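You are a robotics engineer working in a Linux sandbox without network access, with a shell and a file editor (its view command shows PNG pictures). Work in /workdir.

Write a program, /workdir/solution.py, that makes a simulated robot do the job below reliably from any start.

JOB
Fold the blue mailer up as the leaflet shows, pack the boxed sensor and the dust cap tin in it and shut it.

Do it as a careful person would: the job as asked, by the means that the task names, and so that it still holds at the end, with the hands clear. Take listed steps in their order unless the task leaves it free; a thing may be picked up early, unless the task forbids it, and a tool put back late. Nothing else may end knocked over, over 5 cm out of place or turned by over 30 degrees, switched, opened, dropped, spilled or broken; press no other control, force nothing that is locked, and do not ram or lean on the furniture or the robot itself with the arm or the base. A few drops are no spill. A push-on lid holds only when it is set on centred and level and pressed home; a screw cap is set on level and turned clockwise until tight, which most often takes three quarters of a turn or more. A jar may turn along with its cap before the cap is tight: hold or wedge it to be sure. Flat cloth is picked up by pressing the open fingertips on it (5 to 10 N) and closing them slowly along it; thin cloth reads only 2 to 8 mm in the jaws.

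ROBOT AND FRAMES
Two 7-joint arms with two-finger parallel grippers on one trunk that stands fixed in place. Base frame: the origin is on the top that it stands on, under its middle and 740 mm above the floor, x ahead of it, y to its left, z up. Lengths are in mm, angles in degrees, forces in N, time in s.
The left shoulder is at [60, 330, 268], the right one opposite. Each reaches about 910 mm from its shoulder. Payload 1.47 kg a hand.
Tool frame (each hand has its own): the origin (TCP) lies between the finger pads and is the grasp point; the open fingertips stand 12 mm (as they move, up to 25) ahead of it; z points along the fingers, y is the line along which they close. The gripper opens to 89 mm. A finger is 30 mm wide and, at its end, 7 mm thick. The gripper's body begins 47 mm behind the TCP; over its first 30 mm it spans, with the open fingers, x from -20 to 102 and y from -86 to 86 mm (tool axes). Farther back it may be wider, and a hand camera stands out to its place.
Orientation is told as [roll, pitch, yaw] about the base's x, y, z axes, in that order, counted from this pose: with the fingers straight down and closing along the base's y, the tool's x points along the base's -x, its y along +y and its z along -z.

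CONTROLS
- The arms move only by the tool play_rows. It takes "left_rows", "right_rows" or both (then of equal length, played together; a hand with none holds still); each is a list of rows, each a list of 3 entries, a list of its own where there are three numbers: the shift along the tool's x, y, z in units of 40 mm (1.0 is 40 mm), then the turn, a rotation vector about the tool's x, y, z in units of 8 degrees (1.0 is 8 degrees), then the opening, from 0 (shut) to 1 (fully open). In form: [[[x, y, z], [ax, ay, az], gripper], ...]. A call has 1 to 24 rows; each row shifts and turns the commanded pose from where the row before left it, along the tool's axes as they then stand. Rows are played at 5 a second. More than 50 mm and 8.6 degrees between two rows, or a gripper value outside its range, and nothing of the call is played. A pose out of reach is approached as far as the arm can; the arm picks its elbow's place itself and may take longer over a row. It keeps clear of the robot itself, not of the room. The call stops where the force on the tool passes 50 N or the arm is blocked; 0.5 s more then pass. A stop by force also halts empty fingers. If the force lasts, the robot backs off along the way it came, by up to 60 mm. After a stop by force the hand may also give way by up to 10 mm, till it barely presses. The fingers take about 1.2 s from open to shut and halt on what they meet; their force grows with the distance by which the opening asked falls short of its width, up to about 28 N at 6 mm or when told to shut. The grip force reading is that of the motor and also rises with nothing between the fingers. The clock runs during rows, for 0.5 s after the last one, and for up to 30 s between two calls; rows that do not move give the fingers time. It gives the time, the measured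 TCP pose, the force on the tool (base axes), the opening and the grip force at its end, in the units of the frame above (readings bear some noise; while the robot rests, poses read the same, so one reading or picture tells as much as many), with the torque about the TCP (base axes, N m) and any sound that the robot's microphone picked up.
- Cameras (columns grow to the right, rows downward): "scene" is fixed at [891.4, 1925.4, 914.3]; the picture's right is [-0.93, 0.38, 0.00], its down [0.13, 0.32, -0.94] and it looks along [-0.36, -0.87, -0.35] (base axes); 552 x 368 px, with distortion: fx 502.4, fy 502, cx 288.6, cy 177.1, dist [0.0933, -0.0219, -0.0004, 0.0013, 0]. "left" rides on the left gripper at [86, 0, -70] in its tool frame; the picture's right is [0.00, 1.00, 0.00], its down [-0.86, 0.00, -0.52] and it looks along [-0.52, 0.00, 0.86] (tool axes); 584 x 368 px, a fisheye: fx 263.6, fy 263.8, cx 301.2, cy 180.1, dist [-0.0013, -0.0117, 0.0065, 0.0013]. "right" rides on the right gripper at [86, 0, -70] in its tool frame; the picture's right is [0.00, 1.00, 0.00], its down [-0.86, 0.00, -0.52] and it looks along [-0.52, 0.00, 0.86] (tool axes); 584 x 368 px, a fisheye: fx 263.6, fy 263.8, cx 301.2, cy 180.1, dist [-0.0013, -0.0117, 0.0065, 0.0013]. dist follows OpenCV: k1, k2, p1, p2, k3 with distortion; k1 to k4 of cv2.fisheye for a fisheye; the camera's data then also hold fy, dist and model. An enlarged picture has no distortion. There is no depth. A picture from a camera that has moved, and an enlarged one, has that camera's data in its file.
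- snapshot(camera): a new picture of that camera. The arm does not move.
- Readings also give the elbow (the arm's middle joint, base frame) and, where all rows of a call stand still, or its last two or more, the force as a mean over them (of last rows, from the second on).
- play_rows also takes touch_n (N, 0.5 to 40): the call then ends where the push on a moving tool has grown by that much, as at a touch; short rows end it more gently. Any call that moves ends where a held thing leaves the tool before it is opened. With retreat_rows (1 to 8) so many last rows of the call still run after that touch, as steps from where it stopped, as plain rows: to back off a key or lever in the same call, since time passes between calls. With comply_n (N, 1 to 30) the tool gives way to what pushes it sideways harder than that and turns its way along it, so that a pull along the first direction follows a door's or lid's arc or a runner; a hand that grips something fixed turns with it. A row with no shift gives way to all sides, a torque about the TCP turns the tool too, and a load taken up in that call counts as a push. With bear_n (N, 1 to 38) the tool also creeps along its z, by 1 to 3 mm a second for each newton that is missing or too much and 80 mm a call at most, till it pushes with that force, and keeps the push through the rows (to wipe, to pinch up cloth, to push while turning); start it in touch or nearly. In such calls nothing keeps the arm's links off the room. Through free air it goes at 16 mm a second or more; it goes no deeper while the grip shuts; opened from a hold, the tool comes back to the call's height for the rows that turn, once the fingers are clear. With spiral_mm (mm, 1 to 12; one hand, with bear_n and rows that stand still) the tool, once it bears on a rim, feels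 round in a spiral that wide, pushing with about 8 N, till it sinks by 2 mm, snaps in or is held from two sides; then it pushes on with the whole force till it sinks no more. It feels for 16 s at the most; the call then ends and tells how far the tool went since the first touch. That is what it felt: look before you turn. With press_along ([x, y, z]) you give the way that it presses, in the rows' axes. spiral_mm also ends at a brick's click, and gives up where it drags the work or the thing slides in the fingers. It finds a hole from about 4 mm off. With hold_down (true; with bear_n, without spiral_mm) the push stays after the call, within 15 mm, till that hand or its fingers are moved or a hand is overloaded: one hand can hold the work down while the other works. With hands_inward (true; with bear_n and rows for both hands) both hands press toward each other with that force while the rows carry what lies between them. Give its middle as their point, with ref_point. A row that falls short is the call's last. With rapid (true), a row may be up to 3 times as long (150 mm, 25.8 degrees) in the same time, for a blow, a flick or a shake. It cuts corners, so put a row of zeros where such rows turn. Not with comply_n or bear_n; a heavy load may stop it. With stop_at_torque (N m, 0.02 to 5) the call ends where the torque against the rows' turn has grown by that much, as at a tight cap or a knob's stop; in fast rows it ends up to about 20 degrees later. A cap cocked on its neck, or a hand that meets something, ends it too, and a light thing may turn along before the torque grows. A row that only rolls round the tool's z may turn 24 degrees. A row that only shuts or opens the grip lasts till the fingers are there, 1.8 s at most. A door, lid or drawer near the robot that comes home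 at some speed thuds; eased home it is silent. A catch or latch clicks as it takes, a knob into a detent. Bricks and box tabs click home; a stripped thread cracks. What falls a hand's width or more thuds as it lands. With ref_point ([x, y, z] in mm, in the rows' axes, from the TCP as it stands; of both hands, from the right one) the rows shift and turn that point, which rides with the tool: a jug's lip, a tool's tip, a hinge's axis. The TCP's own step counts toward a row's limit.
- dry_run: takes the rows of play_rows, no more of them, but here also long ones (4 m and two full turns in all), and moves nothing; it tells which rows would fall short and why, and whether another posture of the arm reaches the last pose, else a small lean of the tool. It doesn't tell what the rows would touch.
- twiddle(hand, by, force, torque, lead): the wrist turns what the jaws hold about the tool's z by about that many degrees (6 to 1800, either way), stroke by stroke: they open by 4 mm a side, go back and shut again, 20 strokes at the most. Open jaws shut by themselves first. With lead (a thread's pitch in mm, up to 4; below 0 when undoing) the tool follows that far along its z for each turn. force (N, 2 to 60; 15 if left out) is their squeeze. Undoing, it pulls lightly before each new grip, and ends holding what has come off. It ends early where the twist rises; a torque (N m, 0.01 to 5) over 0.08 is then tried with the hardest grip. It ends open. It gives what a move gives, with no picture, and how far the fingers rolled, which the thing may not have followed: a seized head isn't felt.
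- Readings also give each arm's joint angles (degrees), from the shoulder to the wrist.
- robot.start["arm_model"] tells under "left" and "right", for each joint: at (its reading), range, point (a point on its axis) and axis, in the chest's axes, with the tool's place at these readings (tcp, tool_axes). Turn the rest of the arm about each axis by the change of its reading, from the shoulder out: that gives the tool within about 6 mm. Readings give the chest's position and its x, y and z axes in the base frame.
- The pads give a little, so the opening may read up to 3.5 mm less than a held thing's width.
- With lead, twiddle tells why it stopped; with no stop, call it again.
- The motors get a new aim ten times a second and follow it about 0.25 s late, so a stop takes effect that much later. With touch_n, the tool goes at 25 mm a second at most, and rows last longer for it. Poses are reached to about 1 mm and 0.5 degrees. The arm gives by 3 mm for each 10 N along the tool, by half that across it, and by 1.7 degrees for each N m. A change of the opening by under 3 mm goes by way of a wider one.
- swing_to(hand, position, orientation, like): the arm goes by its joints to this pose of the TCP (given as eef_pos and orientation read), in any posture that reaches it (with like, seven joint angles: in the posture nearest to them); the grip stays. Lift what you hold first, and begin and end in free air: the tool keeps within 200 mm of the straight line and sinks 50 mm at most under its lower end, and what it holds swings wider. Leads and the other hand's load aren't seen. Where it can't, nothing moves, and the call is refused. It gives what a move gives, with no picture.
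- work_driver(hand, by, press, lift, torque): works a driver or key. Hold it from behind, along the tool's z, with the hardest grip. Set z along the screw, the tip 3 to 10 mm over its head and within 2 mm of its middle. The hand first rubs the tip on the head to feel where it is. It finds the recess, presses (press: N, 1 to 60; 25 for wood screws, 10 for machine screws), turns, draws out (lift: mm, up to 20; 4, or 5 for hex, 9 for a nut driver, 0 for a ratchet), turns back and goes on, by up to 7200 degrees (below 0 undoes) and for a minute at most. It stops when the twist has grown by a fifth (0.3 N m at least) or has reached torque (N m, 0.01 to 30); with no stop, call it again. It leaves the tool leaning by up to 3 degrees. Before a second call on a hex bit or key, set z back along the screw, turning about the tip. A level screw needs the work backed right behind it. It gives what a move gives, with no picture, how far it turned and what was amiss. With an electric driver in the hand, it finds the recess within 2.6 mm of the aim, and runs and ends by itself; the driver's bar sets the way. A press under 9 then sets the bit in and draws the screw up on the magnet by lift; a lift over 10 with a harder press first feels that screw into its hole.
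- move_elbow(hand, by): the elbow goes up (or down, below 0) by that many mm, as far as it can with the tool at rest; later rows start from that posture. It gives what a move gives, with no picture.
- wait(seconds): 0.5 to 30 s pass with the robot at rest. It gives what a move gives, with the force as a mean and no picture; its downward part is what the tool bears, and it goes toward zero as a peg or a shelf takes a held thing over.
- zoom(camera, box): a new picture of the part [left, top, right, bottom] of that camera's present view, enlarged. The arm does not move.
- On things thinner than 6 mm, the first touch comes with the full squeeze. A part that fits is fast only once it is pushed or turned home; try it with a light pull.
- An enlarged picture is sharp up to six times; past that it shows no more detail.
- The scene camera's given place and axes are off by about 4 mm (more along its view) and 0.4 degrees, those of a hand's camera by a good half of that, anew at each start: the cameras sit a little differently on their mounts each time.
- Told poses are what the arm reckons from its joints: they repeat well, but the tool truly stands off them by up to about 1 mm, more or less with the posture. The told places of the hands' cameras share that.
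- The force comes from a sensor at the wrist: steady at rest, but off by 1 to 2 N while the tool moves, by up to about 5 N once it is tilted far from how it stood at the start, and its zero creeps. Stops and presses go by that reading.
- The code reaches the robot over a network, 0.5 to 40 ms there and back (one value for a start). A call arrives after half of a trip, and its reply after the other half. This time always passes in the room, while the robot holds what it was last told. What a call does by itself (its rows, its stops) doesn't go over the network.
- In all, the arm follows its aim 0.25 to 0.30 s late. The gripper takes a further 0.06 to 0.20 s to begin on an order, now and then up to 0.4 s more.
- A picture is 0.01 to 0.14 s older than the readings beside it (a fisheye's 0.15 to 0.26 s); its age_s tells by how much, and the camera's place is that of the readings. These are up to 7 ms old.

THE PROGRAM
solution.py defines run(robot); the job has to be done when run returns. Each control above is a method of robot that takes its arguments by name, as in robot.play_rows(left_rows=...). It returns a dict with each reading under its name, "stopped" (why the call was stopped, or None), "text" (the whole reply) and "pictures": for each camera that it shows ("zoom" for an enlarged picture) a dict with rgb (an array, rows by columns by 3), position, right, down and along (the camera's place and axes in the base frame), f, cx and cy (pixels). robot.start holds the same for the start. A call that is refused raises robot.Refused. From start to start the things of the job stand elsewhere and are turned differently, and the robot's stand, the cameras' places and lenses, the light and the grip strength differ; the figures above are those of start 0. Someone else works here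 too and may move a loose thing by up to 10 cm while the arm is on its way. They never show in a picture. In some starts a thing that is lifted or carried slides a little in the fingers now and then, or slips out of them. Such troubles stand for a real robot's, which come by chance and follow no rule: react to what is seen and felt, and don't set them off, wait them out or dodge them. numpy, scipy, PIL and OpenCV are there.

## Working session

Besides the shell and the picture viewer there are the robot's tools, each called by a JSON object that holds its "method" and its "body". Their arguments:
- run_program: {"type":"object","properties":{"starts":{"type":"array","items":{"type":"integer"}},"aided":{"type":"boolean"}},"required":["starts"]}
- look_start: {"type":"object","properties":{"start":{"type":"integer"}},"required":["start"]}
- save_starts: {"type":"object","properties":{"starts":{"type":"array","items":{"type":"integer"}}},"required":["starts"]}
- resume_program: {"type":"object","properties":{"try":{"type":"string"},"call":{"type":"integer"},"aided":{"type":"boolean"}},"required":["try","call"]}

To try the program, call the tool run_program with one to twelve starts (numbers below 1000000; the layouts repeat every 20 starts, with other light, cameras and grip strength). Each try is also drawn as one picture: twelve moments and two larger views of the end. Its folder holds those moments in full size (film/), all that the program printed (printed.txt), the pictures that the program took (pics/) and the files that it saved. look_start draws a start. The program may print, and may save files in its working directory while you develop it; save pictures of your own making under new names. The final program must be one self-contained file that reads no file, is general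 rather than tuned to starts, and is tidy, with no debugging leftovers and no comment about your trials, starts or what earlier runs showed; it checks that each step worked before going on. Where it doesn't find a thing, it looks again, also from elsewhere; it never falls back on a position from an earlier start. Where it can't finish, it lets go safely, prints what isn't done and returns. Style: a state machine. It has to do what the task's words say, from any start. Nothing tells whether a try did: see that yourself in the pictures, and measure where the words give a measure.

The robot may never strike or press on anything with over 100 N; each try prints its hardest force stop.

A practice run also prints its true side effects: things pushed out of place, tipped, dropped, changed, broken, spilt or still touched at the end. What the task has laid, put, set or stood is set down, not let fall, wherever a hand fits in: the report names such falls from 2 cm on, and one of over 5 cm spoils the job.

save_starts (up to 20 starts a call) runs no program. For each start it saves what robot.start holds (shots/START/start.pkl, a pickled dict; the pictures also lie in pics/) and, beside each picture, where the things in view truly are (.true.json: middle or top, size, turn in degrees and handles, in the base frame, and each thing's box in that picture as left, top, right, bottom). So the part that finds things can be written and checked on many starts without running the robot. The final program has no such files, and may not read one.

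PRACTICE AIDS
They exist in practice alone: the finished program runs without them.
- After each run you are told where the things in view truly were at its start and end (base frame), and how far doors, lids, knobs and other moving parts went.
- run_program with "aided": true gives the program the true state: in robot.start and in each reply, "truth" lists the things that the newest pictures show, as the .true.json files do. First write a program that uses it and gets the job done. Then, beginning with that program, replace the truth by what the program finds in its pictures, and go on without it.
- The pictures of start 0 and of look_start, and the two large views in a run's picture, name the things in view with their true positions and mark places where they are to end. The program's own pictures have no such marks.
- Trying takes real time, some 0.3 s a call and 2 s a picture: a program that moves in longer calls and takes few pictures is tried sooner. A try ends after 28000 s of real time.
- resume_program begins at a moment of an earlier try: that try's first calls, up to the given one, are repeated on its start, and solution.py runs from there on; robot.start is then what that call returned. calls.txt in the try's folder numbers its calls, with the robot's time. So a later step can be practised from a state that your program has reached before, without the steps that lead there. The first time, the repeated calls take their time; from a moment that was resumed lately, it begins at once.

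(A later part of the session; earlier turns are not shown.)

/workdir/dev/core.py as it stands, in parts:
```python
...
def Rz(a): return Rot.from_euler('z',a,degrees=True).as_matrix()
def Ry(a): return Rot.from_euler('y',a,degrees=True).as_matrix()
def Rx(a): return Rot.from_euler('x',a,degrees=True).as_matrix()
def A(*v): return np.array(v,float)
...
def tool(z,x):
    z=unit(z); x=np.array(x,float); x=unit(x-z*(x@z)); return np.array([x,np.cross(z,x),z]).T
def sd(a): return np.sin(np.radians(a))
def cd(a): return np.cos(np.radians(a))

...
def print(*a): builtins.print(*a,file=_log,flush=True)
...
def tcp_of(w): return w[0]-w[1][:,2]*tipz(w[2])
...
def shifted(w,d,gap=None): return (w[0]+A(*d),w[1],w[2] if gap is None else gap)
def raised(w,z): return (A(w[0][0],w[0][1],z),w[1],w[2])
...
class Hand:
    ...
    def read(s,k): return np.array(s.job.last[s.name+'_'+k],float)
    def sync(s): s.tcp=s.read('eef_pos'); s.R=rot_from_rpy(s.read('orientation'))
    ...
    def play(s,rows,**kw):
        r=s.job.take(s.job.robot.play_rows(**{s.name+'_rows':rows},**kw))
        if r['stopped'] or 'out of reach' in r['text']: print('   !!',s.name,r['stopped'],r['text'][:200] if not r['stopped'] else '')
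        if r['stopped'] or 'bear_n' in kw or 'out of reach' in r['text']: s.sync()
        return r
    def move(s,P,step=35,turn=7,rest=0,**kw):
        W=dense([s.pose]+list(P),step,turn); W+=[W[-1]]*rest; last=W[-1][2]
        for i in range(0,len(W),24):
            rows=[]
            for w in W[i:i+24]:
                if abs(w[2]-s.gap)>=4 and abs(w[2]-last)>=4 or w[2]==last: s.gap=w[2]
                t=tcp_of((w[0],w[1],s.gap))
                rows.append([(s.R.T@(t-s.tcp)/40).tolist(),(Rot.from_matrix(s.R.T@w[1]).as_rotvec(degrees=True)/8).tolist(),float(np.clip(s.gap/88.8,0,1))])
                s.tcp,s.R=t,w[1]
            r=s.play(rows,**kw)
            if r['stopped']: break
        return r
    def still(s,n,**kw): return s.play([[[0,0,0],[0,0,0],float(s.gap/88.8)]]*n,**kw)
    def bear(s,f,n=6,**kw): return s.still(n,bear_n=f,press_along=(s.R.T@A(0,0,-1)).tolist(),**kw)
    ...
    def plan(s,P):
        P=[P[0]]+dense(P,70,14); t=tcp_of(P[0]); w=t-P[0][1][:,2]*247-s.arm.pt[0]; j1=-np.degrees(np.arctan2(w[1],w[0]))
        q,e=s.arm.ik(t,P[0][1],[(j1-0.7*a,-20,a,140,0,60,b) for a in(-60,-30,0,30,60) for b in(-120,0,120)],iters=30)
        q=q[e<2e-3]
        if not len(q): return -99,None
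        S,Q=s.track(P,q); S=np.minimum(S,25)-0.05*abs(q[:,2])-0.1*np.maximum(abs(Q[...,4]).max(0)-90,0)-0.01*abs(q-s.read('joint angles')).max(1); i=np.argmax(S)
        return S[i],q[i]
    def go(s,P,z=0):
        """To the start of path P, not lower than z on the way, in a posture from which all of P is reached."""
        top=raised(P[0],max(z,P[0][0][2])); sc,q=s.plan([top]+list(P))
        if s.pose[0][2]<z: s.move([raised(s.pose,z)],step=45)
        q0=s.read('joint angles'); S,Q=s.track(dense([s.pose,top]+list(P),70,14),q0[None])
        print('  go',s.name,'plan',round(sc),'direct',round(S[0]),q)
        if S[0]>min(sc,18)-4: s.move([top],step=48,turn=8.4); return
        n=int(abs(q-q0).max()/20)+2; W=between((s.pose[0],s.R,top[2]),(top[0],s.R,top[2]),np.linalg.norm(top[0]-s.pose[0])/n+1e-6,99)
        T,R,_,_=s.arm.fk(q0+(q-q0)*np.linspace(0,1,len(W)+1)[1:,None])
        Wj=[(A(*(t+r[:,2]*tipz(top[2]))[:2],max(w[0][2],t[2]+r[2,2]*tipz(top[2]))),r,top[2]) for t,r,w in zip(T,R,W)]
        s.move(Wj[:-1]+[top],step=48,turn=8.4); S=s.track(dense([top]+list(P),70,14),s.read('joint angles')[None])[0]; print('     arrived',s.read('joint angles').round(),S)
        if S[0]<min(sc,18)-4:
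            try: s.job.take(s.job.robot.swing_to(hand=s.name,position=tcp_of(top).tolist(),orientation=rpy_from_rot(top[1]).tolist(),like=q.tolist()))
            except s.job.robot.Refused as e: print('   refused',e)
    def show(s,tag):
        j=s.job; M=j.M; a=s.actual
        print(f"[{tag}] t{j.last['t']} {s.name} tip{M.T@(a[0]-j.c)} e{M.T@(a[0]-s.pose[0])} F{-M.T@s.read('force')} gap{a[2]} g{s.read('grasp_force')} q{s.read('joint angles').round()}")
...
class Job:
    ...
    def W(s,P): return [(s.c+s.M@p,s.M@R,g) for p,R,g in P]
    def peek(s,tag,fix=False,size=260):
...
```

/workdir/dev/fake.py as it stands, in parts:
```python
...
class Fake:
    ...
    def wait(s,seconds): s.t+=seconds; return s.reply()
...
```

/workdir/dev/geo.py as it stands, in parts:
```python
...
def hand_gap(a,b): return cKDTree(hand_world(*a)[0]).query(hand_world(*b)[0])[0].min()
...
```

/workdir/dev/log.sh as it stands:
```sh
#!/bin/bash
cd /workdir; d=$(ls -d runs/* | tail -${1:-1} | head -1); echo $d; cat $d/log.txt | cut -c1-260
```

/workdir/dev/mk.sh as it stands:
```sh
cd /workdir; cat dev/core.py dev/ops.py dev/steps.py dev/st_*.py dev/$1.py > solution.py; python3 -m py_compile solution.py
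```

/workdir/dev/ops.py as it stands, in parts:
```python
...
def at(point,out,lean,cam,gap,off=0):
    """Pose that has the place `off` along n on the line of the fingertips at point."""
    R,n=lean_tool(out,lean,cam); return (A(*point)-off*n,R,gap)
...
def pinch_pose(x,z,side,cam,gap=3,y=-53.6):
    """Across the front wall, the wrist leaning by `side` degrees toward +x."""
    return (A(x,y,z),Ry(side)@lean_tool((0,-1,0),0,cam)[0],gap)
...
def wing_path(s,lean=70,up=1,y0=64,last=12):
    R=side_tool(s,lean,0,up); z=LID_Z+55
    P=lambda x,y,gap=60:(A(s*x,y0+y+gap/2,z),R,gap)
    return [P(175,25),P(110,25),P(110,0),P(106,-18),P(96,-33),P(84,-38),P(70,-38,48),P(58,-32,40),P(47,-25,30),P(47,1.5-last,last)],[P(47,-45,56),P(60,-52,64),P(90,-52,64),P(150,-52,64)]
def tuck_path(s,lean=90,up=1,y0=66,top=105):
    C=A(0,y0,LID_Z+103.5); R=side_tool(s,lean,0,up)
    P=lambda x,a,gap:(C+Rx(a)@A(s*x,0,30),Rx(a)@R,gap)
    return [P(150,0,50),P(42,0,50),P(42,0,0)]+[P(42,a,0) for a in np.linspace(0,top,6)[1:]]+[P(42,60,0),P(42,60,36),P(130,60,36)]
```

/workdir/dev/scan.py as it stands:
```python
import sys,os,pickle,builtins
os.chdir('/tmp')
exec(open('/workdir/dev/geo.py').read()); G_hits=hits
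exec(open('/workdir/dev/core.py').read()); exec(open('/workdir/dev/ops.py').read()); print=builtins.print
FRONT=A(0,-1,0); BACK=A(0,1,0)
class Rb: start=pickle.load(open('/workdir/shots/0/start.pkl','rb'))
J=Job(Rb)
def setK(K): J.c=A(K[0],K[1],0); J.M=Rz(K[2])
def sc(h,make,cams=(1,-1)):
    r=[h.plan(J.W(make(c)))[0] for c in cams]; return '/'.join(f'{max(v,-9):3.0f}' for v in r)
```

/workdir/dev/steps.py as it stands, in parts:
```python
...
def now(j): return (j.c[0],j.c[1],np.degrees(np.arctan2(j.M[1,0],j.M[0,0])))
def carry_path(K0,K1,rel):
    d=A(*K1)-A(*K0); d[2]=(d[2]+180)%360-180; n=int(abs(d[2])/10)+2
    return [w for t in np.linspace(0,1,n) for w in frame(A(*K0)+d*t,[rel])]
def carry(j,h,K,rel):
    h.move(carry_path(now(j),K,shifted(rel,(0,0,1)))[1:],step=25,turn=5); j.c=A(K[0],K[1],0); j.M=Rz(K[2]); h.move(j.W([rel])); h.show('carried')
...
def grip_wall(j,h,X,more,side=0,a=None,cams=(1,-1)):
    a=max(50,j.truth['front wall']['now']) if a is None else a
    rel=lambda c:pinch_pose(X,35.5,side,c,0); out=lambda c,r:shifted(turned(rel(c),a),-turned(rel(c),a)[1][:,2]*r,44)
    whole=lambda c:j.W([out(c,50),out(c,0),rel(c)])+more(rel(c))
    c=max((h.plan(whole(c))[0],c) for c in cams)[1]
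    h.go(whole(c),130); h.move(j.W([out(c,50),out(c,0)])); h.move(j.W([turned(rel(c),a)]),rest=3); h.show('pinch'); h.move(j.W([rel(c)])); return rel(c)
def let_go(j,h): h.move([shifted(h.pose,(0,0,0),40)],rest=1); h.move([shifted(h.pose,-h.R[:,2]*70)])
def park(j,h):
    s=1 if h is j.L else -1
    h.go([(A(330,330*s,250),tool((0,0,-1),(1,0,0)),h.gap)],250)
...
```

```bash
cd /workdir; cat >> dev/ops.py <<'EOF'
def shut_path(cam,H=A(0,60.5,61.8)):
    way=lambda a:A(0,-sd(a),cd(a)); face=lambda a:A(0,cd(a),sd(a))
    ridge=lambda th:H+103.7*way(th)
    back=lambda th,u:ridge(th)-u*way(th)+1.5*face(th)
    front=lambda th,t,v:ridge(th)+v*way(th+t)+1.5*face(th+t)
    def both(th,t,u,v):
        b,f=back(th,u),front(th,t,v); d=f-b; return at((b+f)/2,(0,1,0),np.degrees(np.arctan2(d[2],-d[1])),cam,np.linalg.norm(d))
    F=lambda t,g:at(front(-6,t,35),(0,1,0),25,cam,g,-g/2)
    B=lambda th,u,lean,g:at(back(th,u),(0,1,0),lean,cam,g,g/2)
    catch=[shifted(F(30,52),(0,15,25)),F(30,52),F(55,52),F(80,50),both(-6,106,20,35)]
    swing=[both(th,110,u,v) for th,u,v in((5,22,34),(20,25,33),(35,28,32),(50,32,30),(60,34,29),(69,34,28))]
    home=[B(69,34,-12,46),B(72,34,0,66),B(82,34,0,66),B(93,34,0,66)]
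    return catch,swing,home
EOF
cat > dev/s3.py <<'EOF'
exec(open('/workdir/dev/scan.py').read())
f=lambda h,P:f'{max(h.plan(J.W(P))[0],-9):3.0f}'
for K in [(x,y,a) for x in(240,270,300) for y,a in((80,120),(40,110),(0,90),(80,135))]:
    setK(K); print(K,*[f(h,sum(shut_path(c),[])) for h in(J.R,J.L) for c in(1,-1)])
base={'front':90,'back':83.5,'fe':90,'be':90,'out':90,'top':88,'in':92}
for u in(1,-1):
  print('wing',u); a,b=wing_path(-1,70,u)
  for w,ang in zip(a+b,[0,0,3,30,60,85,100,125,145,165,120,92,92,92]): print(w[0],G_hits(w,{**base,'wing-':ang,'tuck':58},lim=3),round(hand_gap(w,pinch_pose(0,35.5,0,1))))
  print('tuck',u)
  for w,ang in zip(tuck_path(-1,90,u),[0,0,0,21,42,63,84,105,60,60,60]): print(w[0],G_hits(w,{**base,'tuck':ang},lim=3),round(hand_gap(w,pinch_pose(0,35.5,0,1))))
print('holder',G_hits(pinch_pose(0,35.5,0,1,40),{**base,'tuck':58,'wing+':92},lim=8))
for w,(th,t) in zip(sum(shut_path(1),[]),[(-6,55)]*3+[(-6,80),(-6,106)]+[(a,110) for a in(5,20,35,50,60,69)]+[(69,100),(72,94),(82,88),(93,83)]): print(w[0],round(w[2]),G_hits(w,{**base,'lid':th+6.5,'tuck':t,'wing':92},lim=4))
EOF
time python3 dev/s3.py
```

```text
keys True ['scene', 'right', 'left']
(240, 80, 120)  -9  -9  23  12
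(240, 40, 110)  -9  -9  23   9
(240, 0, 90)  -9  -5  23   7
(240, 80, 135)  -9  -9  23  13
(270, 80, 120)  -9  -9  23  12
(270, 40, 110)  -8  -9  23   5
(270, 0, 90)  -9  -8  23  11
(270, 80, 135)  -7  -9  23  15
(300, 80, 120)  -9  -9  23   8
(300, 40, 110)  -9   3  23   1
(300, 0, 90)  -9  -2  23  15
(300, 80, 135)   4  -9  23  18
wing 1
[-175.  119.  117.] {} 162
[-110.  119.  117.] {('fin+', 'wing-'): 0.9} 115
[-110.   94.  117.] {('pad+', 'wing-'): -1.4} 98
[-106.   76.  117.] {('fin+', 'wing-'): -1.4, ('pad+', 'wing-'): -1.3} 84
[-96.  61. 117.] {('fin+', 'wing-'): -1.3, ('pad+', 'wing-'): -1.5} 68
[-84.  56. 117.] {('fin+', 'wing-'): -1.0, ('pad+', 'wing-'): -1.4} 55
[-70.  50. 117.] {('fin+', 'wing-'): -1.4, ('pad+', 'wing-'): -1.5} 43
[-58.  52. 117.] {('pad-', 'lid'): 1.1, ('pad+', 'wing-'): -0.8, ('pad-', 'wing-'): 1.1} 38
[-47.  54. 117.] {('fin-', 'lid'): 2.1, ('pad-', 'lid'): -1.5, ('fin-', 'wing-'): 2.0, ('pad+', 'wing-'): 2.1, ('pad-', 'wing-'): -1.1} 38
[-47.   59.5 117. ] {('fin-', 'lid'): -1.2, ('pad-', 'lid'): -1.5, ('fin-', 'wing-'): -1.5, ('pad-', 'wing-'): -1.3} 50
[-47.  47. 117.] {('pad+', 'wing-'): 1.5} 21
[-60.  44. 117.] {('pad+', 'wing-'): 1.8} 28
[-90.  44. 117.] {} 48
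[-150.   44.  117.] {} 96
tuck 1
[-150.    66.   195.5] {} 115
[-42.   66.  195.5] {} 38
[-42.   66.  195.5] {('fin-', 'tuck'): -1.3, ('pad-', 'tuck'): 0.4} 62
[-42.   55.2 193.5] {('fin-', 'tuck'): -1.4, ('pad-', 'tuck'): -0.0} 50
[-42.   45.9 187.8] {('fin-', 'tuck'): -1.5, ('pad-', 'tuck'): -1.2} 39
[-42.   39.3 179.1] {('fin-', 'tuck'): -1.5, ('pad+', 'tuck'): 3.0, ('pad-', 'tuck'): -1.4} 30
[-42.   36.2 168.6] {('fin-', 'tuck'): -1.5, ('pad+', 'tuck'): 0.8, ('pad-', 'tuck'): -1.4} 27
[-42.   37.  157.7] {('fin-', 'tuck'): 0.1, ('pad+', 'tuck'): -1.5, ('pad-', 'tuck'): -1.5, ('body', 'wing-'): -1.3} 27
[-42.   40.  180.5] {('fin-', 'tuck'): -1.5, ('pad-', 'tuck'): -1.4} 31
[-42.   40.  180.5] {} 22
[-130.    40.   180.5] {} 86
wing -1
[-175.  119.  117.] {} 162
[-110.  119.  117.] {('fin-', 'wing-'): 1.1} 115
[-110.   94.  117.] {('pad-', 'wing-'): -1.4} 98
[-106.   76.  117.] {('fin-', 'wing-'): -1.0, ('pad-', 'wing-'): -1.3} 84
[-96.  61. 117.] {('fin-', 'wing-'): -1.5, ('pad-', 'wing-'): -1.5} 68
[-84.  56. 117.] {('fin-', 'wing-'): -1.5, ('pad-', 'wing-'): -1.5} 55
[-70.  50. 117.] {('fin-', 'wing-'): -1.1, ('pad-', 'wing-'): -1.5} 43
[-58.  52. 117.] {('pad+', 'lid'): 1.1, ('pad+', 'wing-'): 1.4, ('pad-', 'wing-'): -0.8} 38
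[-47.  54. 117.] {('fin+', 'lid'): 2.1, ('pad+', 'lid'): -1.5, ('fin+', 'wing-'): 2.0, ('pad+', 'wing-'): -1.2, ('pad-', 'wing-'): 2.1} 38
[-47.   59.5 117. ] {('fin+', 'lid'): -1.2, ('pad+', 'lid'): -1.5, ('fin+', 'wing-'): -1.5, ('pad+', 'wing-'): -1.4} 50
[-47.  47. 117.] {('pad-', 'wing-'): 1.5} 21
[-60.  44. 117.] {('pad-', 'wing-'): 1.8} 28
[-90.  44. 117.] {} 48
[-150.   44.  117.] {} 96
tuck -1
[-150.    66.   195.5] {} 115
[-42.   66.  195.5] {} 38
[-42.   66.  195.5] {('fin+', 'tuck'): -1.3, ('pad+', 'tuck'): 0.4} 62
[-42.   55.2 193.5] {('fin+', 'tuck'): -1.4, ('pad+', 'tuck'): -0.0} 50
[-42.   45.9 187.8] {('fin+', 'tuck'): -1.5, ('pad+', 'tuck'): -1.2} 39
[-42.   39.3 179.1] {('fin+', 'tuck'): -1.5, ('pad+', 'tuck'): -1.4, ('pad-', 'tuck'): 3.0} 30
[-42.   36.2 168.6] {('fin+', 'tuck'): -1.5, ('pad+', 'tuck'): -1.4, ('pad-', 'tuck'): 0.8} 27
[-42.   37.  157.7] {('fin+', 'tuck'): 0.1, ('pad+', 'tuck'): -1.5, ('pad-', 'tuck'): -1.5, ('body', 'wing-'): -1.5} 27
[-42.   40.  180.5] {('fin+', 'tuck'): -1.5, ('pad+', 'tuck'): -1.4} 31
[-42.   40.  180.5] {} 22
[-130.    40.   180.5] {} 86
holder {}
[  0.   97.  211.5] 52 {}
[  0.   82.  186.5] 52 {}
[  0.   69.5 178. ] 52 {('fin-', 'tuck'): -1.4, ('pad-', 'tuck'): -1.4}
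[  0.   60.8 165.5] 50 {('fin-', 'tuck'): 0.9, ('pad-', 'tuck'): -0.0}
[  0.   53.7 152.6] 37 {('pad+', 'lid'): -0.2, ('fin-', 'tuck'): 3.2, ('pad-', 'tuck'): -0.2}
[  0.   37.4 147.7] 36 {('pad+', 'lid'): 0.1, ('fin-', 'tuck'): 3.8, ('pad-', 'tuck'): -0.0}
[  0.   16.9 137.7] 36 {('pad+', 'lid'): -0.1, ('pad-', 'tuck'): -0.2}
[  0.   -0.1 123. ] 37 {('pad+', 'lid'): 0.0, ('pad-', 'tuck'): -0.0}
[  0.  -12.  104.9] 38 {('pad+', 'lid'): -0.0, ('pad-', 'tuck'): -0.1}
[  0.  -17.5  91.7] 39 {('pad+', 'lid'): 0.1, ('pad-', 'tuck'): 0.1}
[  0.  -21.2  79.6] 38 {('pad+', 'lid'): -0.1, ('pad-', 'tuck'): -0.2}
[  0.  -26.5  83.4] 46 {('fin+', 'lid'): 3.3, ('pad+', 'lid'): 0.0}
[  0.  -38.3  84.8] 66 {('fin+', 'lid'): 1.9, ('pad+', 'lid'): -0.0}
[  0.  -41.3  73. ] 66 {('fin+', 'lid'): 0.8, ('pad+', 'lid'): -0.0}
[  0.  -42.2  59.7] 66 {('fin+', 'lid'): -0.3, ('pad+', 'lid'): -0.3}
real	0m5.524s
user	0m5.157s
sys	0m0.469s
```

```bash
cd /workdir; python3 - <<'EOF'
s=open('dev/ops.py').read()
a=s.index('LID_Y='); b=s.index('def shut_path')
s=s[:a]+'''HINGE=A(0,60.5,61.8)
def on_lid(P,back=6.5): return [(HINGE+Rx(-back)@p,Rx(-back)@R,g) for p,R,g in P]
def side_tool(s,lean,up): return tool((-s*sd(lean),0,-cd(lean)),(0,0,up))
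def wing_path(s,lean=70,up=1,last=11):
    R=side_tool(s,lean,up); P=lambda x,y,gap=56:(A(s*x,y+gap/2,55),R,gap)
    return on_lid([P(175,28),P(108,28),P(108,2),P(105,-18),P(96,-33),P(84,-38),P(70,-38,44),P(58,-32,36),P(47,-25,28),P(47,1.5-last,last)]),on_lid([P(47,-40,48),P(60,-52,60),P(90,-52,60),P(160,-52,60)])
def tuck_path(s,lean=90,up=1,top=110):
    C=A(0,0,103.7); R=side_tool(s,lean,up)
    P=lambda x,a,gap:(C+Rx(a)@A(s*x,0,35),Rx(a)@R,gap)
    return on_lid([P(150,0,50),P(50,0,50),P(50,0,0)]+[P(50,a,0) for a in np.linspace(0,top,6)[1:]]),on_lid([P(50,85,0),P(50,62,0),P(50,62,36),P(140,62,36)])
'''+s[b:]
open('dev/ops.py','w').write(s)
s=open('dev/core.py').read()
s=s.replace("        top=raised(P[0],max(z,P[0][0][2]));","        s.sync(); top=raised(P[0],max(z,P[0][0][2]));")
open('dev/core.py','w').write(s)
EOF
cat > dev/st_lid.py <<'EOF'
def pack_item(j,h,name,spot,cam,lean=0):
    t=j.truth[name]; c=A(*t['centre']); width=t['size'][1]; up=5; R1=j.M@Rx(lean)@tool((0,0,-1),cam); to=j.c+j.M@A(*spot,0)
    def path(a):
        Ra=Rz(a)@Ry(-lean)@tool((0,0,-1),(1,0,0)) if not lean else Rz(a-now(j)[2]+90)@R1
        G=lambda z,gap:(A(c[0],c[1],z),Ra,gap); T=lambda z,gap:(A(to[0],to[1],z),R1,gap); low=up+16*sd(lean)
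        return [G(50,78),G(low,78),G(low,width-8),G(low+75,width-8),T(low+75,width-8),T(low+12,width-8),T(low+2.5,width-8),T(low+2.5,width+5),T(100,width+5)]
    P=max((path(a) for a in ([t['yaw'],t['yaw']+180] if width!=t['size'][0] else range(0,360,45))),key=lambda P:h.plan(P)[0])
    h.go(P,100); h.move(P[:2]); h.move(P[2:3],rest=2); h.show('grip'); h.move(P[3:6]); h.show('above'); h.move(P[6:7],step=5,rest=1); h.show('down'); h.move(P[7:8],rest=2); h.move(P[8:])
    j.peek(name); t=j.truth[name]; print('   item',j.M.T@(A(*t['centre'])-j.c),t['yaw']-now(j)[2])
def pack(j,h):
    pack_item(j,h,'boxed sensor',(-17,0),(0,-1,0),8)
    R=Rx(8)@tool((0,0,-1),(0,-1,0)); P=lambda x,z:(A(x,0,z),R,0)
    h.move(j.W([P(24,100)]),rest=2); h.move(j.W([P(24,11)])); h.move(j.W([P(-6,11)]),step=8); h.move(j.W([P(4,11),P(4,100)])); j.peek('pushed',True)
    t=j.truth['boxed sensor']; print('   item',j.M.T@(A(*t['centre'])-j.c),t['yaw']-now(j)[2])
    pack_item(j,h,'dust cap tin',(29,1),(1,-1,0))
def tuck(j,h,s,up=1):
    a,b=tuck_path(s,90,up); P=j.W(a); h.go(P+j.W(b+sum(wing_path(s,70,up),[])),200)
    h.move(P[:2]); h.move(P[2:3],rest=2); h.show('tuck pinch'); h.move(P[3:],rest=4); h.show('tuck'); j.peek('tuck'); h.move(j.W(b)); j.peek('tuck free')
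def wing(j,h,s,up=1):
    a,b=wing_path(s,70,up); P=j.W(a); h.go(P+j.W(b),0)
    h.move(P[:2]); h.move(P[2:4],step=12); h.show('w30'); j.peek('wing 30'); h.move(P[4:6],step=12); h.show('w90'); j.peek('wing 90'); h.move(P[6:9],step=12); h.show('w140'); j.peek('wing 140')
    h.move(P[9:],rest=3); h.show('w165'); j.peek('wing 165'); j.robot.wait(seconds=3); h.move(j.W(b),step=20); j.peek('wing free')
def shut(j,h,cam):
    a,b,c=shut_path(cam); h.go(j.W(a+b+c),260)
    h.move(j.W(a[:2])); h.move(j.W(a[2:]),step=10,rest=2); h.show('caught'); j.peek('caught')
    for P in (b[:2],b[2:4],b[4:],c[:2],c[2:]): h.move(j.W(P),step=10,rest=2); h.show('shut'); j.peek('shut')
    j.robot.wait(seconds=10); h.move([shifted(h.pose,(0,0,10))],step=3); h.move([shifted(h.pose,(0,0,120))]); j.peek('free'); j.robot.wait(seconds=10); j.peek('later')
EOF
cat > dev/e15.py <<'EOF'
def run(robot):
    j=Job(robot); j.peek('start',True); j.L.gap=0; j.R.gap=40
    park(j,j.L); j.R.move([raised(j.R.pose,120)]); pack(j,j.R)
    K=(270,-80,60); rel=grip_wall(j,j.R,0,lambda r:carry_path(now(j),K,r),a=90,cams=(-1,)); carry(j,j.R,K,rel); j.peek('carried')
    tuck(j,j.L,1); wing(j,j.L,1); park(j,j.L); let_go(j,j.R); j.R.move([shifted(j.R.pose,j.M@A(-40,-40,30))]); park(j,j.R)
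    K=(270,80,120); rel=grip_wall(j,j.L,0,lambda r:carry_path(now(j),K,r),a=90,cams=(1,)); carry(j,j.L,K,rel); j.peek('carried')
    j.R.go(j.W(sum(wing_path(-1),[])),200); wing(j,j.R,-1); park(j,j.R); let_go(j,j.L); j.L.move([shifted(j.L.pose,j.M@A(0,-30,60))]); j.peek('ready',True)
    shut(j,j.L,1)
EOF
sh dev/mk.sh e15
```

```text
(no output)
```

{"method": "resume_program", "body": {"try": "026_start0", "call": 204, "aided": true}}

```text
start 0: the program ran to its end; ended at 553 s after 111 calls; force stops 1, the hardest at 60 N; side effects: none; picture: runs/027_start0/film.png
truly, at the start (base frame, mm): blue mailer middle [199.0, 81.0, 2.0], turned 126.0 degrees; boxed sensor middle [225.0, -218.0, 10.0], turned -41.0 degrees; blue mailer inside top [196.0, 79.0, 3.0], turned 126.0 degrees; dust cap tin middle [240.0, -320.0, 9.0], turned -59.0 degrees; blue mailer left front ear middle [330.0, 42.0, 2.0], turned to -0.0 degrees (shut 90.0, open 0.0); blue mailer left wall top middle [289.0, -42.0, 2.0], turned to 0.0 degrees (shut 90.0, open 0.0); blue mailer left outer wall middle [269.0, -15.0, 2.0], turned to -0.0 degrees (shut 90.0, open 0.0); blue mailer left inner wall middle [309.0, -69.0, 2.0], turned to 0.0 degrees (shut 90.0, open 0.0); blue mailer front wall middle [267.0, 131.0, 2.0], turned to 0.0 degrees (shut 90.0, open 0.0); blue mailer left back ear middle [196.0, -55.0, 2.0], turned to 0.0 degrees (shut 90.0, open 0.0); blue mailer back wall middle [131.0, 32.0, 2.0], turned to -0.0 degrees (shut 90.0, open 0.0); blue mailer right front ear middle [202.0, 218.0, 2.0], turned to -0.0 degrees (shut 90.0, open 0.0); blue mailer right outer wall middle [129.0, 178.0, 2.0], turned to -0.0 degrees (shut 90.0, open 0.0); blue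 mailer left lid wing middle [123.0, -97.0, 2.0], turned to 0.0 degrees (shut 90.0, open 0.0); blue mailer right wall top middle [110.0, 205.0, 2.0], turned to 0.0 degrees (shut 90.0, open 0.0); blue mailer lid middle [65.0, -16.0, 2.0], turned to -0.0 degrees (shut 90.0, open 0.0)
truly, at the end (base frame, mm): blue mailer middle [327.0, 87.0, 2.0], turned 120.0 degrees; boxed sensor middle [349.0, 49.0, 13.0], turned 30.0 degrees; blue mailer tuck flap middle [319.0, 83.0, 168.0], turned to 74.1 degrees (shut 90.0, open 0.0); blue mailer lid middle [289.0, 65.0, 114.0], turned to 7.7 degrees (shut 90.0, open 0.0); blue mailer left lid wing middle [349.0, -3.0, 111.0], turned to 57.3 degrees (shut 90.0, open 0.0); blue mailer right lid wing middle [253.0, 155.0, 112.0], turned to 37.0 degrees (shut 90.0, open 0.0); blue mailer left wall top middle [369.0, 13.0, 62.0], turned to 94.6 degrees (shut 90.0, open 0.0); blue mailer right wall top middle [285.0, 161.0, 62.0], turned to 92.6 degrees (shut 90.0, open 0.0); blue mailer back wall middle [281.0, 61.0, 32.0], turned to 91.3 degrees (shut 90.0, open 0.0); blue mailer front wall middle [373.0, 114.0, 32.0], turned to 91.2 degrees (shut 90.0, open 0.0); blue mailer left inner wall middle [367.0, 17.0, 32.0], turned to 84.7 degrees (shut 90.0, open 0.0); blue mailer right inner wall middle [287.0, 158.0, 32.0], turned to 86.7 degrees (shut 90.0, open 0.0); blue mailer left outer wall middle [371.0, 10.0, 32.0], turned to 89.6 degrees (shut 90.0, open 0.0); blue mailer left back ear middle [344.0, -1.0, 30.0], turned to 89.5 degrees (shut 90.0, open 0.0); blue mailer right outer wall middle [283.0, 164.0, 32.0], turned to 89.6 degrees (shut 90.0, open 0.0); blue mailer right back ear middle [260.0, 147.0, 30.0], turned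 to 89.5 degrees (shut 90.0, open 0.0)
truly, parts that move: blue mailer left front ear turns from 90 (shut) to 0 (open) degrees: -0 at the start, -0 to 90 on the way, 89.5 at the end; blue mailer left wall top turns from 90 (shut) to 0 (open) degrees: 0 at the start, 0 to 95.5 on the way, 94.6 at the end; blue mailer left outer wall turns from 90 (shut) to 0 (open) degrees: -0 at the start, -0 to 90.3 on the way, 89.6 at the end; blue mailer left inner wall turns from 90 (shut) to 0 (open) degrees: 0 at the start, 0 to 105.7 on the way, 84.7 at the end; blue mailer front wall turns from 90 (shut) to 0 (open) degrees: 0 at the start, 0 to 91.3 on the way, 91.2 at the end; blue mailer left back ear turns from 90 (shut) to 0 (open) degrees: 0 at the start, 0 to 89.9 on the way, 89.5 at the end; blue mailer back wall turns from 90 (shut) to 0 (open) degrees: -0 at the start, -0 to 91.3 on the way, 91.3 at the end; blue mailer right front ear turns from 90 (shut) to 0 (open) degrees: -0 at the start, -8.5 to 156.7 on the way, 89.5 at the end
```

```bash
cd /workdir; sh dev/log.sh | sed 's/ l[bf]e=[0-9]*//g; s/ r[bf]e=[0-9]*//g; s/ [lr][io]w=[0-9]*//g'; cp $(ls -d runs/*|tail -1)/sheet.png pics/last.png
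```

```text
runs/027_start0
keys True ['zoom']
<start> t359.7 box [261.0, -31.0, 2.0] 70.0 tilt0 fw=90 lwt=84 rwt=86
  go left plan 24 direct 52 [  0.  -42.   -0.  144.7   0.   77.3   0. ]
  go right plan 12 direct 10 [-43.8 -62.9  49.7 168.4  41.3  77.3 -34.1]
[grip] t370.1 right tip[-274.2  -89.     7.5] e[ 1.1 -0.5  0.3] F[0.1 0.1 0.2] gap51.2 g26.6 q[ 33. -27. -40. 176. -30.  38.  22.]
[above] t373.3 right tip[-16.3  -0.1  20.4] e[ 0.7 -0.1  1.2] F[-0.  -0.2  0.3] gap51.2 g26.9 q[ 62.   0. -10. 152.  16.  31.  59.]
[down] t374.5 right tip[-16.7  -0.2  10.9] e[ 0.3 -0.2  1.2] F[0.2 0.1 0.2] gap51.2 g26.7 q[ 62.   2. -10. 152.  17.  29.  58.]
<boxed sensor> t377.1 box [261.0, -31.0, 2.0] 70.0 tilt0 bw=84 fw=90 lwt=84 rwt=86
   item [-16.7  -0.8  13. ] -90.0
<pushed> t383.1 box [261.0, -31.0, 2.0] 70.0 tilt0 bw=84 fw=90 lwt=84 rwt=86
   item [-45.2  -1.6  13. ] -90.0
  go right plan 3 direct 4 [ 32.4 -88.9 -56.8 172.3 -57.   93.1 -19. ]
[grip] t389.3 right tip[-354.7 -104.2    6.3] e[-0.4  1.3  1.3] F[0.4 0.  0.1] gap49.7 g27.0 q[ 22. -55. -71. 179. -71.  56. -24.]
[above] t393.3 right tip[28.9  0.8 18.1] e[-0.1 -0.2  1.1] F[ 0.8 -0.   0.3] gap49.7 g27.3 q[ 77.   6. -19. 146.   5.  28.  29.]
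[down] t394.4 right tip[29.   1.3  8.8] e[-0.   0.3  1.3] F[ 0.1 -0.1  0.4] gap49.7 g27.1 q[ 77.   8. -19. 146.   6.  27.  28.]
<dust cap tin> t397.0 box [261.0, -31.0, 2.0] 70.0 tilt0 bw=84 fw=90 lwt=84 rwt=86
   item [29.4  1.1 12. ] -239.0
  go right plan 21 direct 11 [-20.  -28.8  65.1 141.1  31.7  56.3 133.2]
     arrived [ 54. -12.  -6. 143.  -2.  49. 160.] [12.6]
[pinch] t409.2 right tip[  0.  -53.3  35.8] e[0.  0.3 0.3] F[-0.   0.4 -3.2] gap2.9 g24.9 q[-44. -15.  95. 147.  27.  34. 138.]
[carried] t412.3 right tip[  0.2 -53.9  36. ] e[ 0.2 -0.3  0.5] F[ 0.9 -0.2 -5.5] gap2.9 g25.2 q[-31. -19.  77. 154.  33.  35. 137.]
<carried> t412.3 box [270.0, -80.0, 2.0] 60.0 tilt0 bw=84 fw=90 lwt=84 rwt=86
  go left plan 18 direct 0 [  95.5  -70.8 -100.   149.1   14.8   60.  -121.5]
     arrived [  90.  -98. -102.  149.  -15.   60.  -96.] [17.4]
[tuck pinch] t423.6 left tip[ 50.9  74.4 200.3] e[ 0.9 -1.9  0.7] F[-0.  -0.7  1.2] gap3.2 g24.9 q[ 102.  -98. -106.  157.  -20.   39.  -94.]
[tuck] t429.0 left tip[ 50.7  36.1 158. ] e[ 0.7 -2.1  1.4] F[-0.7  1.1  1.2] gap3.2 g24.9 q[ 118.  -76. -106.  148.   20.   39.  -20.]
<tuck> t429.0 box [269.0, -80.0, 2.0] 60.0 tilt0 fw=90 lwt=84 rwt=86 tf=109
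<tuck free> t433.1 box [270.0, -80.0, 2.0] 60.0 tilt0 bw=84 fw=90 lwt=84 rwt=86
  go left plan 19 direct 26 [  85.3  -54.9  -99.1  158.4    6.9   53.6 -127. ]
[w30] t438.1 left tip[105.5  76.8 115.4] e[0.5 0.1 0.1] F[-1.  -2.2  2.2] gap56.0 g0.1 q[  97.  -87. -106.  157.  -34.   43.  -88.]
<wing 30> t438.1 box [270.0, -80.0, 2.0] 60.0 tilt1 bw=90 fw=90 lwt=84 rlw=17 rwt=86
[w90] t439.6 left tip[ 86.7  55.5 117.1] e[ 2.7 -1.3 -0.4] F[-4.7 -0.9  1.7] gap57.2 g0.2 q[ 104.  -88. -106.  154.  -34.   38.  -86.]
<wing 90> t439.6 box [269.0, -81.0, 2.0] 61.0 tilt1 fw=90 lwt=84 l=4 rlw=54 rwt=86
[w140] t441.5 left tip[ 51.4  53.9 117.2] e[ 4.4 -1.9 -0.4] F[-7.4  0.1  1. ] gap31.2 g4.6 q[ 110.  -87. -107.  156.  -36.   31.  -83.]
<wing 140> t441.5 box [266.0, -84.0, 2.0] 63.0 tilt0 fw=90 lwt=84 l=-4 rlw=81 rwt=86 tf=56
   !! left stopped in row 3 (left hand): the held thing left the tool; the commanded pose is now the measured one 
[w165] t442.7 left tip[ 52.5  56.5 117.1] e[0.3 0.  0.1] F[-3.7 -0.3  1.2] gap31.2 g18.3 q[ 110.  -87. -107.  156.  -36.   31.  -83.]
<wing 165> t442.7 box [266.0, -84.0, 2.0] 63.0 tilt0 fw=90 lwt=84 l=-3 rlw=75 rwt=86 tf=56
<wing free> t449.1 box [267.0, -83.0, 3.0] 62.0 tilt1 bw=90 fw=91 lwt=84 l=2 rlw=42 rwt=86
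  go left plan 24 direct 31 [  0.  -42.   -0.  145.2   0.   76.8   0. ]
  go right plan 24 direct 63 [  0.  -42.   -0.  144.8  -0.   77.3  -0. ]
  go left plan 21 direct 15 [113.9  21.1 -59.1 114.6  21.9  56.2 104. ]
[pinch] t471.5 left tip[ -0.8 -54.2  37. ] e[-0.8 -0.6  1.5] F[-0.5  0.3 -0.2] gap2.9 g25.5 q[ 46.  21.  14. 120.  -8.  40. 125.]
[carried] t476.4 left tip[ -1.1 -53.1  36.9] e[-1.1  0.5  1.4] F[-1.3 -0.2 -2.9] gap2.9 g25.3 q[ 38.  -6.   3. 155.   1.  30. 161.]
<carried> t476.4 box [281.0, 60.0, 2.0] 120.0 tilt1 bw=90 fw=91 lwt=84 rwt=86
  go right plan 20 direct 30 [  66.4  -41.9  -70.7  157.1   28.2   69.3 -130. ]
  go right plan 20 direct 30 [  84.7  -57.2  -99.5  158.5    4.    53.5 -124.8]
[w30] t484.9 right tip[-106.1   76.9  115.5] e[-1.1  0.2  0.2] F[ 2.9 -3.6  1.1] gap56.4 g0.1 q[ 102.  -64. -100.  158.    5.   37. -117.]
<wing 30> t484.9 box [282.0, 60.0, 3.0] 121.0 tilt2 bw=90 fw=91 llw=22 lwt=84 l=2 rwt=86
[w90] t486.4 right tip[-87.4  55.4 116.8] e[-3.4 -1.4 -0.8] F[ 5.2 -2.9  2.7] gap58.8 g0.1 q[ 109.  -65. -100.  156.    6.   32. -115.]
<wing 90> t486.4 box [280.0, 61.0, 5.0] 120.0 tilt2 fw=91 llw=61 lwt=84 l=2 rwt=86
[w140] t488.9 right tip[-52.2  53.5 117.4] e[-5.2 -2.3 -0.3] F[ 8.7 -1.1  0.3] gap32.0 g2.8 q[ 115.  -67. -100.  157.    7.   26. -114.]
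<wing 140> t488.9 box [276.0, 64.0, 5.0] 117.0 tilt2 fw=91 llw=106 lwt=84 l=-4 rwt=86 tf=66
[w165] t490.6 right tip[-51.3  59.6 116.9] e[-4.3 -3.1 -0. ] F[7.1 0.5 0.3] gap30.0 g14.0 q[ 114.  -67. -100.  158.    7.   26. -114.]
<wing 165> t490.6 box [276.0, 63.0, 5.0] 116.0 tilt2 fw=91 llw=108 lwt=84 l=-6 rwt=86 tf=66
<wing free> t497.1 box [281.0, 61.0, 3.0] 120.0 tilt1 bw=89 fw=91 llw=62 lwt=84 l=2 rwt=86
  go right plan 24 direct 42 [  0.  -42.   -0.  145.3  -0.   76.8  -0. ]
<ready> t507.6 box [282.0, 61.0, 2.0] 120.0 tilt0 fw=91 llw=62 lwt=84 rlw=42 rwt=86 tf=59
  go left plan 23 direct -99 [ 77.9 -19.2   4.7 128.9 -21.8  80.9  27.7]
     arrived [ 72. -19.  10. 129. -20.  80.  26.] [60.2]
[caught] t517.8 left tip[ -0.   52.8 152.8] e[-0.  -0.9  0.2] F[-1.7  0.7 -4.3] gap38.0 g1.5 q[ 71. -16.   4. 144. -26.  61.  29.]
<caught> t517.8 box [282.0, 61.0, 2.0] 120.0 tilt0 bw=89 llw=62 lwt=84 rlw=42 rwt=86 tf=106
[shut] t520.6 left tip[ -0.   15.4 138.1] e[-0.  -1.5  0.4] F[-0.3  0.3 -2.8] gap40.0 g0.1 q[ 68. -20. -12. 148. -11.  52.   3.]
<shut> t520.6 box [284.0, 63.0, 2.0] 120.0 tilt0 bw=91 fw=91 llw=62 lwt=84 l=10 rlw=42 rwt=86 tf=116
   !! left stopped in row 2 (left hand): the held thing left the tool; the commanded pose is now the measured one 
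[shut] t521.5 left tip[  0.2  15.3 138.1] e[-0.   0.   0.1] F[-0.8  0.4 -2.5] gap38.7 g0.0 q[ 68. -20. -12. 148. -11.  52.   3.]
<shut> t521.5 box [286.0, 64.0, 2.0] 120.0 tilt0 bw=91 fw=91 llw=62 lwt=84 l=9 rlw=42 rwt=86 tf=118
[shut] t524.8 left tip[ -1.7 -21.2  83.7] e[-1.7 -0.1  4.1] F[ -2.5  -2.6 -12.9] gap39.3 g2.6 q[ 68.  -1. -35. 141.  28.  56. -46.]
<shut> t524.8 box [318.0, 83.0, 2.0] 120.0 tilt0 bw=91 fw=91 llw=58 lwt=96 l=25 rlw=38 rwt=94 tf=138
[shut] t527.6 left tip[ -2.9 -35.2  96.6] e[-2.9  3.1 11.9] F[ -5.5  -3.1 -23.8] gap68.8 g7.9 q[ 67. -12. -23. 149.  -4.  42. -13.]
<shut> t527.6 box [320.0, 83.0, 2.0] 120.0 tilt0 bw=91 fw=91 llw=57 lwt=95 l=14 rlw=37 rwt=93 tf=94
   !! left stopped in row 4 (left hand): the force on the tool passed its limit at 60 N (the readings are from after the stop); the commanded pose is now the measured one 
[shut] t529.0 left tip[ -3.5 -39.3  95.5] e[ 0.  -0.1  1.3] F[-1.5  1.3 -5.8] gap70.9 g0.9 q[ 66. -10. -25. 148.   1.  43. -19.]
<shut> t529.0 box [321.0, 83.0, 2.0] 120.0 tilt0 bw=91 fw=91 llw=57 lwt=95 l=17 rlw=37 rwt=93 tf=88
   !! left stopped in row 4 (left hand): the held thing left the tool; the commanded pose is now the measured one 
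<free> t542.6 box [327.0, 87.0, 2.0] 120.0 tilt0 bw=91 fw=91 llw=57 lwt=95 l=8 rlw=37 rwt=93 tf=74
<later> t542.6 box [327.0, 87.0, 2.0] 120.0 tilt0 bw=91 fw=91 llw=57 lwt=95 l=8 rlw=37 rwt=93 tf=74
```

```bash
cd /workdir; grep -n '433\.[01]' runs/027_start0/calls.txt; python3 - <<'EOF'
s=open('dev/ops.py').read()
a=s.index('def wing_path'); b=s.index('def tuck_path')
s=s[:a]+'''UPRIGHT=A(0,53.3,62.2)
def wing_path(s,lean=70,up=1,last=11):
    R=side_tool(s,lean,up); P=lambda x,y,gap=56:(UPRIGHT+A(s*x,y+gap/2,55),R,gap)
    return [P(175,44),P(110,44),P(110,4),P(107,-18),P(99,-33),P(86,-38),P(72,-38,46),P(60,-33,40),P(48,-25,30),P(46,1.5-last,last)],[P(46,-40,48),P(60,-54,62),P(90,-54,62),P(160,-54,62)]
'''+s[b:]
s=s.replace("def shut_path(cam,H=A(0,60.5,61.8)):","def shut_path(cam,H=UPRIGHT):").replace("front(-6,t,35)","front(0,t,35)").replace("both(-6,106,20,35)","both(0,106,20,35)").replace("both(th,110,u,v) for th,u,v in((5,","both(th,114,u,v) for th,u,v in((8,")
open('dev/ops.py','w').write(s)
s=open('dev/core.py').read()
a=s.index("        for i in range(0,len(W),24):"); b=s.index("    def still(")
s=s[:a]+'''        i=0
        while i<len(W):
            rows=[]
            for w in W[i:i+24]:
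                if abs(w[2]-s.gap)>=4 and abs(w[2]-last)>=4 or w[2]==last: s.gap=w[2]
                t=tcp_of((w[0],w[1],s.gap))
                rows.append([(s.R.T@(t-s.tcp)/40).tolist(),(Rot.from_matrix(s.R.T@w[1]).as_rotvec(degrees=True)/8).tolist(),float(np.clip(s.gap/88.8,0,1))])
                s.tcp,s.R=t,w[1]
            r=s.play(rows,**kw)
            if r['stopped'] and 'held thing left' in r['stopped']:
                k=i+int(r['stopped'].split('row ')[1].split()[0])-1; return s.move(W[k:],step,turn,0,**kw)
            if r['stopped']: break
            i+=24
        return r
'''+s[b:]
open('dev/core.py','w').write(s)
EOF
cat > dev/e15.py <<'EOF'
def run(robot):
    j=Job(robot); j.peek('start',True); j.L.gap=36; j.R.gap=0
    wing(j,j.L,1); park(j,j.L); let_go(j,j.R); j.R.move([shifted(j.R.pose,j.M@A(-40,-40,30))]); park(j,j.R); j.peek('parked',True)
    K=(270,80,120); j.L.go(j.W([pinch_pose(0,90,0,1,44),pinch_pose(0,35,0,1,44)])+carry_path(now(j),K,pinch_pose(0,35,0,1)),260)
    j.L.move(j.W([pinch_pose(0,120,0,1,44)]))
    rel=grip_wall(j,j.L,0,lambda r:carry_path(now(j),K,r),a=90,cams=(1,)); carry(j,j.L,K,rel); j.peek('carried',True)
    j.R.go(j.W(sum(wing_path(-1),[])),200); wing(j,j.R,-1); park(j,j.R); let_go(j,j.L); j.L.move([shifted(j.L.pose,j.M@A(0,-30,60))]); j.peek('ready',True)
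    shut(j,j.L,1)
EOF
sh dev/mk.sh e15
```

```text
246:246 433.1 s play_rows
247:247 433.1 s zoom
```

{"method": "resume_program", "body": {"try": "027_start0", "call": 247, "aided": true}}

```text
start 0: the program ran to its end; ended at 560 s after 75 calls; force stops 0; side effects: none; picture: runs/028_start0/film.png
truly, at the start (base frame, mm): blue mailer middle [199.0, 81.0, 2.0], turned 126.0 degrees; boxed sensor middle [225.0, -218.0, 10.0], turned -41.0 degrees; blue mailer inside top [196.0, 79.0, 3.0], turned 126.0 degrees; dust cap tin middle [240.0, -320.0, 9.0], turned -59.0 degrees; blue mailer left front ear middle [330.0, 42.0, 2.0], turned to -0.0 degrees (shut 90.0, open 0.0); blue mailer left wall top middle [289.0, -42.0, 2.0], turned to 0.0 degrees (shut 90.0, open 0.0); blue mailer left outer wall middle [269.0, -15.0, 2.0], turned to -0.0 degrees (shut 90.0, open 0.0); blue mailer left inner wall middle [309.0, -69.0, 2.0], turned to 0.0 degrees (shut 90.0, open 0.0); blue mailer front wall middle [267.0, 131.0, 2.0], turned to 0.0 degrees (shut 90.0, open 0.0); blue mailer left back ear middle [196.0, -55.0, 2.0], turned to 0.0 degrees (shut 90.0, open 0.0); blue mailer back wall middle [131.0, 32.0, 2.0], turned to -0.0 degrees (shut 90.0, open 0.0); blue mailer right front ear middle [202.0, 218.0, 2.0], turned to -0.0 degrees (shut 90.0, open 0.0); blue mailer right outer wall middle [129.0, 178.0, 2.0], turned to -0.0 degrees (shut 90.0, open 0.0); blue mailer left lid wing middle [123.0, -97.0, 2.0], turned to 0.0 degrees (shut 90.0, open 0.0); blue mailer right wall top middle [110.0, 205.0, 2.0], turned to 0.0 degrees (shut 90.0, open 0.0); blue mailer lid middle [65.0, -16.0, 2.0], turned to -0.0 degrees (shut 90.0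, open 0.0)
truly, at the end (base frame, mm): blue mailer middle [271.0, 80.0, 2.0], turned 120.0 degrees; boxed sensor middle [281.0, 59.0, 13.0], turned 30.0 degrees; blue mailer inside top [267.0, 78.0, 3.0], turned 120.0 degrees; dust cap tin middle [248.0, 98.0, 12.0], turned -123.0 degrees; blue mailer tuck flap middle [293.0, 93.0, 128.0], turned to 68.9 degrees (shut 90.0, open 0.0); blue mailer lid middle [242.0, 63.0, 99.0], turned to 56.5 degrees (shut 90.0, open 0.0); blue mailer right lid wing middle [219.0, 135.0, 85.0], turned to 98.6 degrees (shut 90.0, open 0.0); blue mailer left lid wing middle [287.0, -25.0, 103.0], turned to -14.6 degrees (shut 90.0, open 0.0); blue mailer right wall top middle [228.0, 155.0, 65.0], turned to 53.1 degrees (shut 90.0, open 0.0); blue mailer left wall top middle [314.0, 4.0, 65.0], turned to 55.8 degrees (shut 90.0, open 0.0); blue mailer right inner wall middle [237.0, 139.0, 41.0], turned to 96.6 degrees (shut 90.0, open 0.0); blue mailer left inner wall middle [305.0, 21.0, 41.0], turned to 92.3 degrees (shut 90.0, open 0.0); blue mailer front wall middle [324.0, 110.0, 31.0], turned to 75.7 degrees (shut 90.0, open 0.0); blue mailer right front ear middle [261.0, 173.0, 36.0], turned to 89.0 degrees (shut 90.0, open 0.0); blue mailer left front ear middle [346.0, 25.0, 36.0], turned to 89.0 degrees (shut 90.0, open 0.0); blue mailer back wall middle [218.0, 49.0, 31.0], turned to 75.7 degrees (shut 90.0, open 0.0)
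truly, parts that move: blue mailer left front ear turns from 90 (shut) to 0 (open) degrees: -0 at the start, -0 to 89.7 on the way, 89 at the end; blue mailer left wall top turns from 90 (shut) to 0 (open) degrees: 0 at the start, 0 to 84 on the way, 55.8 at the end; blue mailer left outer wall turns from 90 (shut) to 0 (open) degrees: -0 at the start, -0 to 89.6 on the way, 88.4 at the end; blue mailer left inner wall turns from 90 (shut) to 0 (open) degrees: 0 at the start, 0 to 99.5 on the way, 92.3 at the end; blue mailer front wall turns from 90 (shut) to 0 (open) degrees: 0 at the start, 0 to 90.4 on the way, 75.7 at the end; blue mailer left back ear turns from 90 (shut) to 0 (open) degrees: 0 at the start, 0 to 89.6 on the way, 89 at the end; blue mailer back wall turns from 90 (shut) to 0 (open) degrees: -0 at the start, -0 to 90 on the way, 75.7 at the end; blue mailer right front ear turns from 90 (shut) to 0 (open) degrees: -0 at the start, -0 to 89.7 on the way, 89 at the end
```

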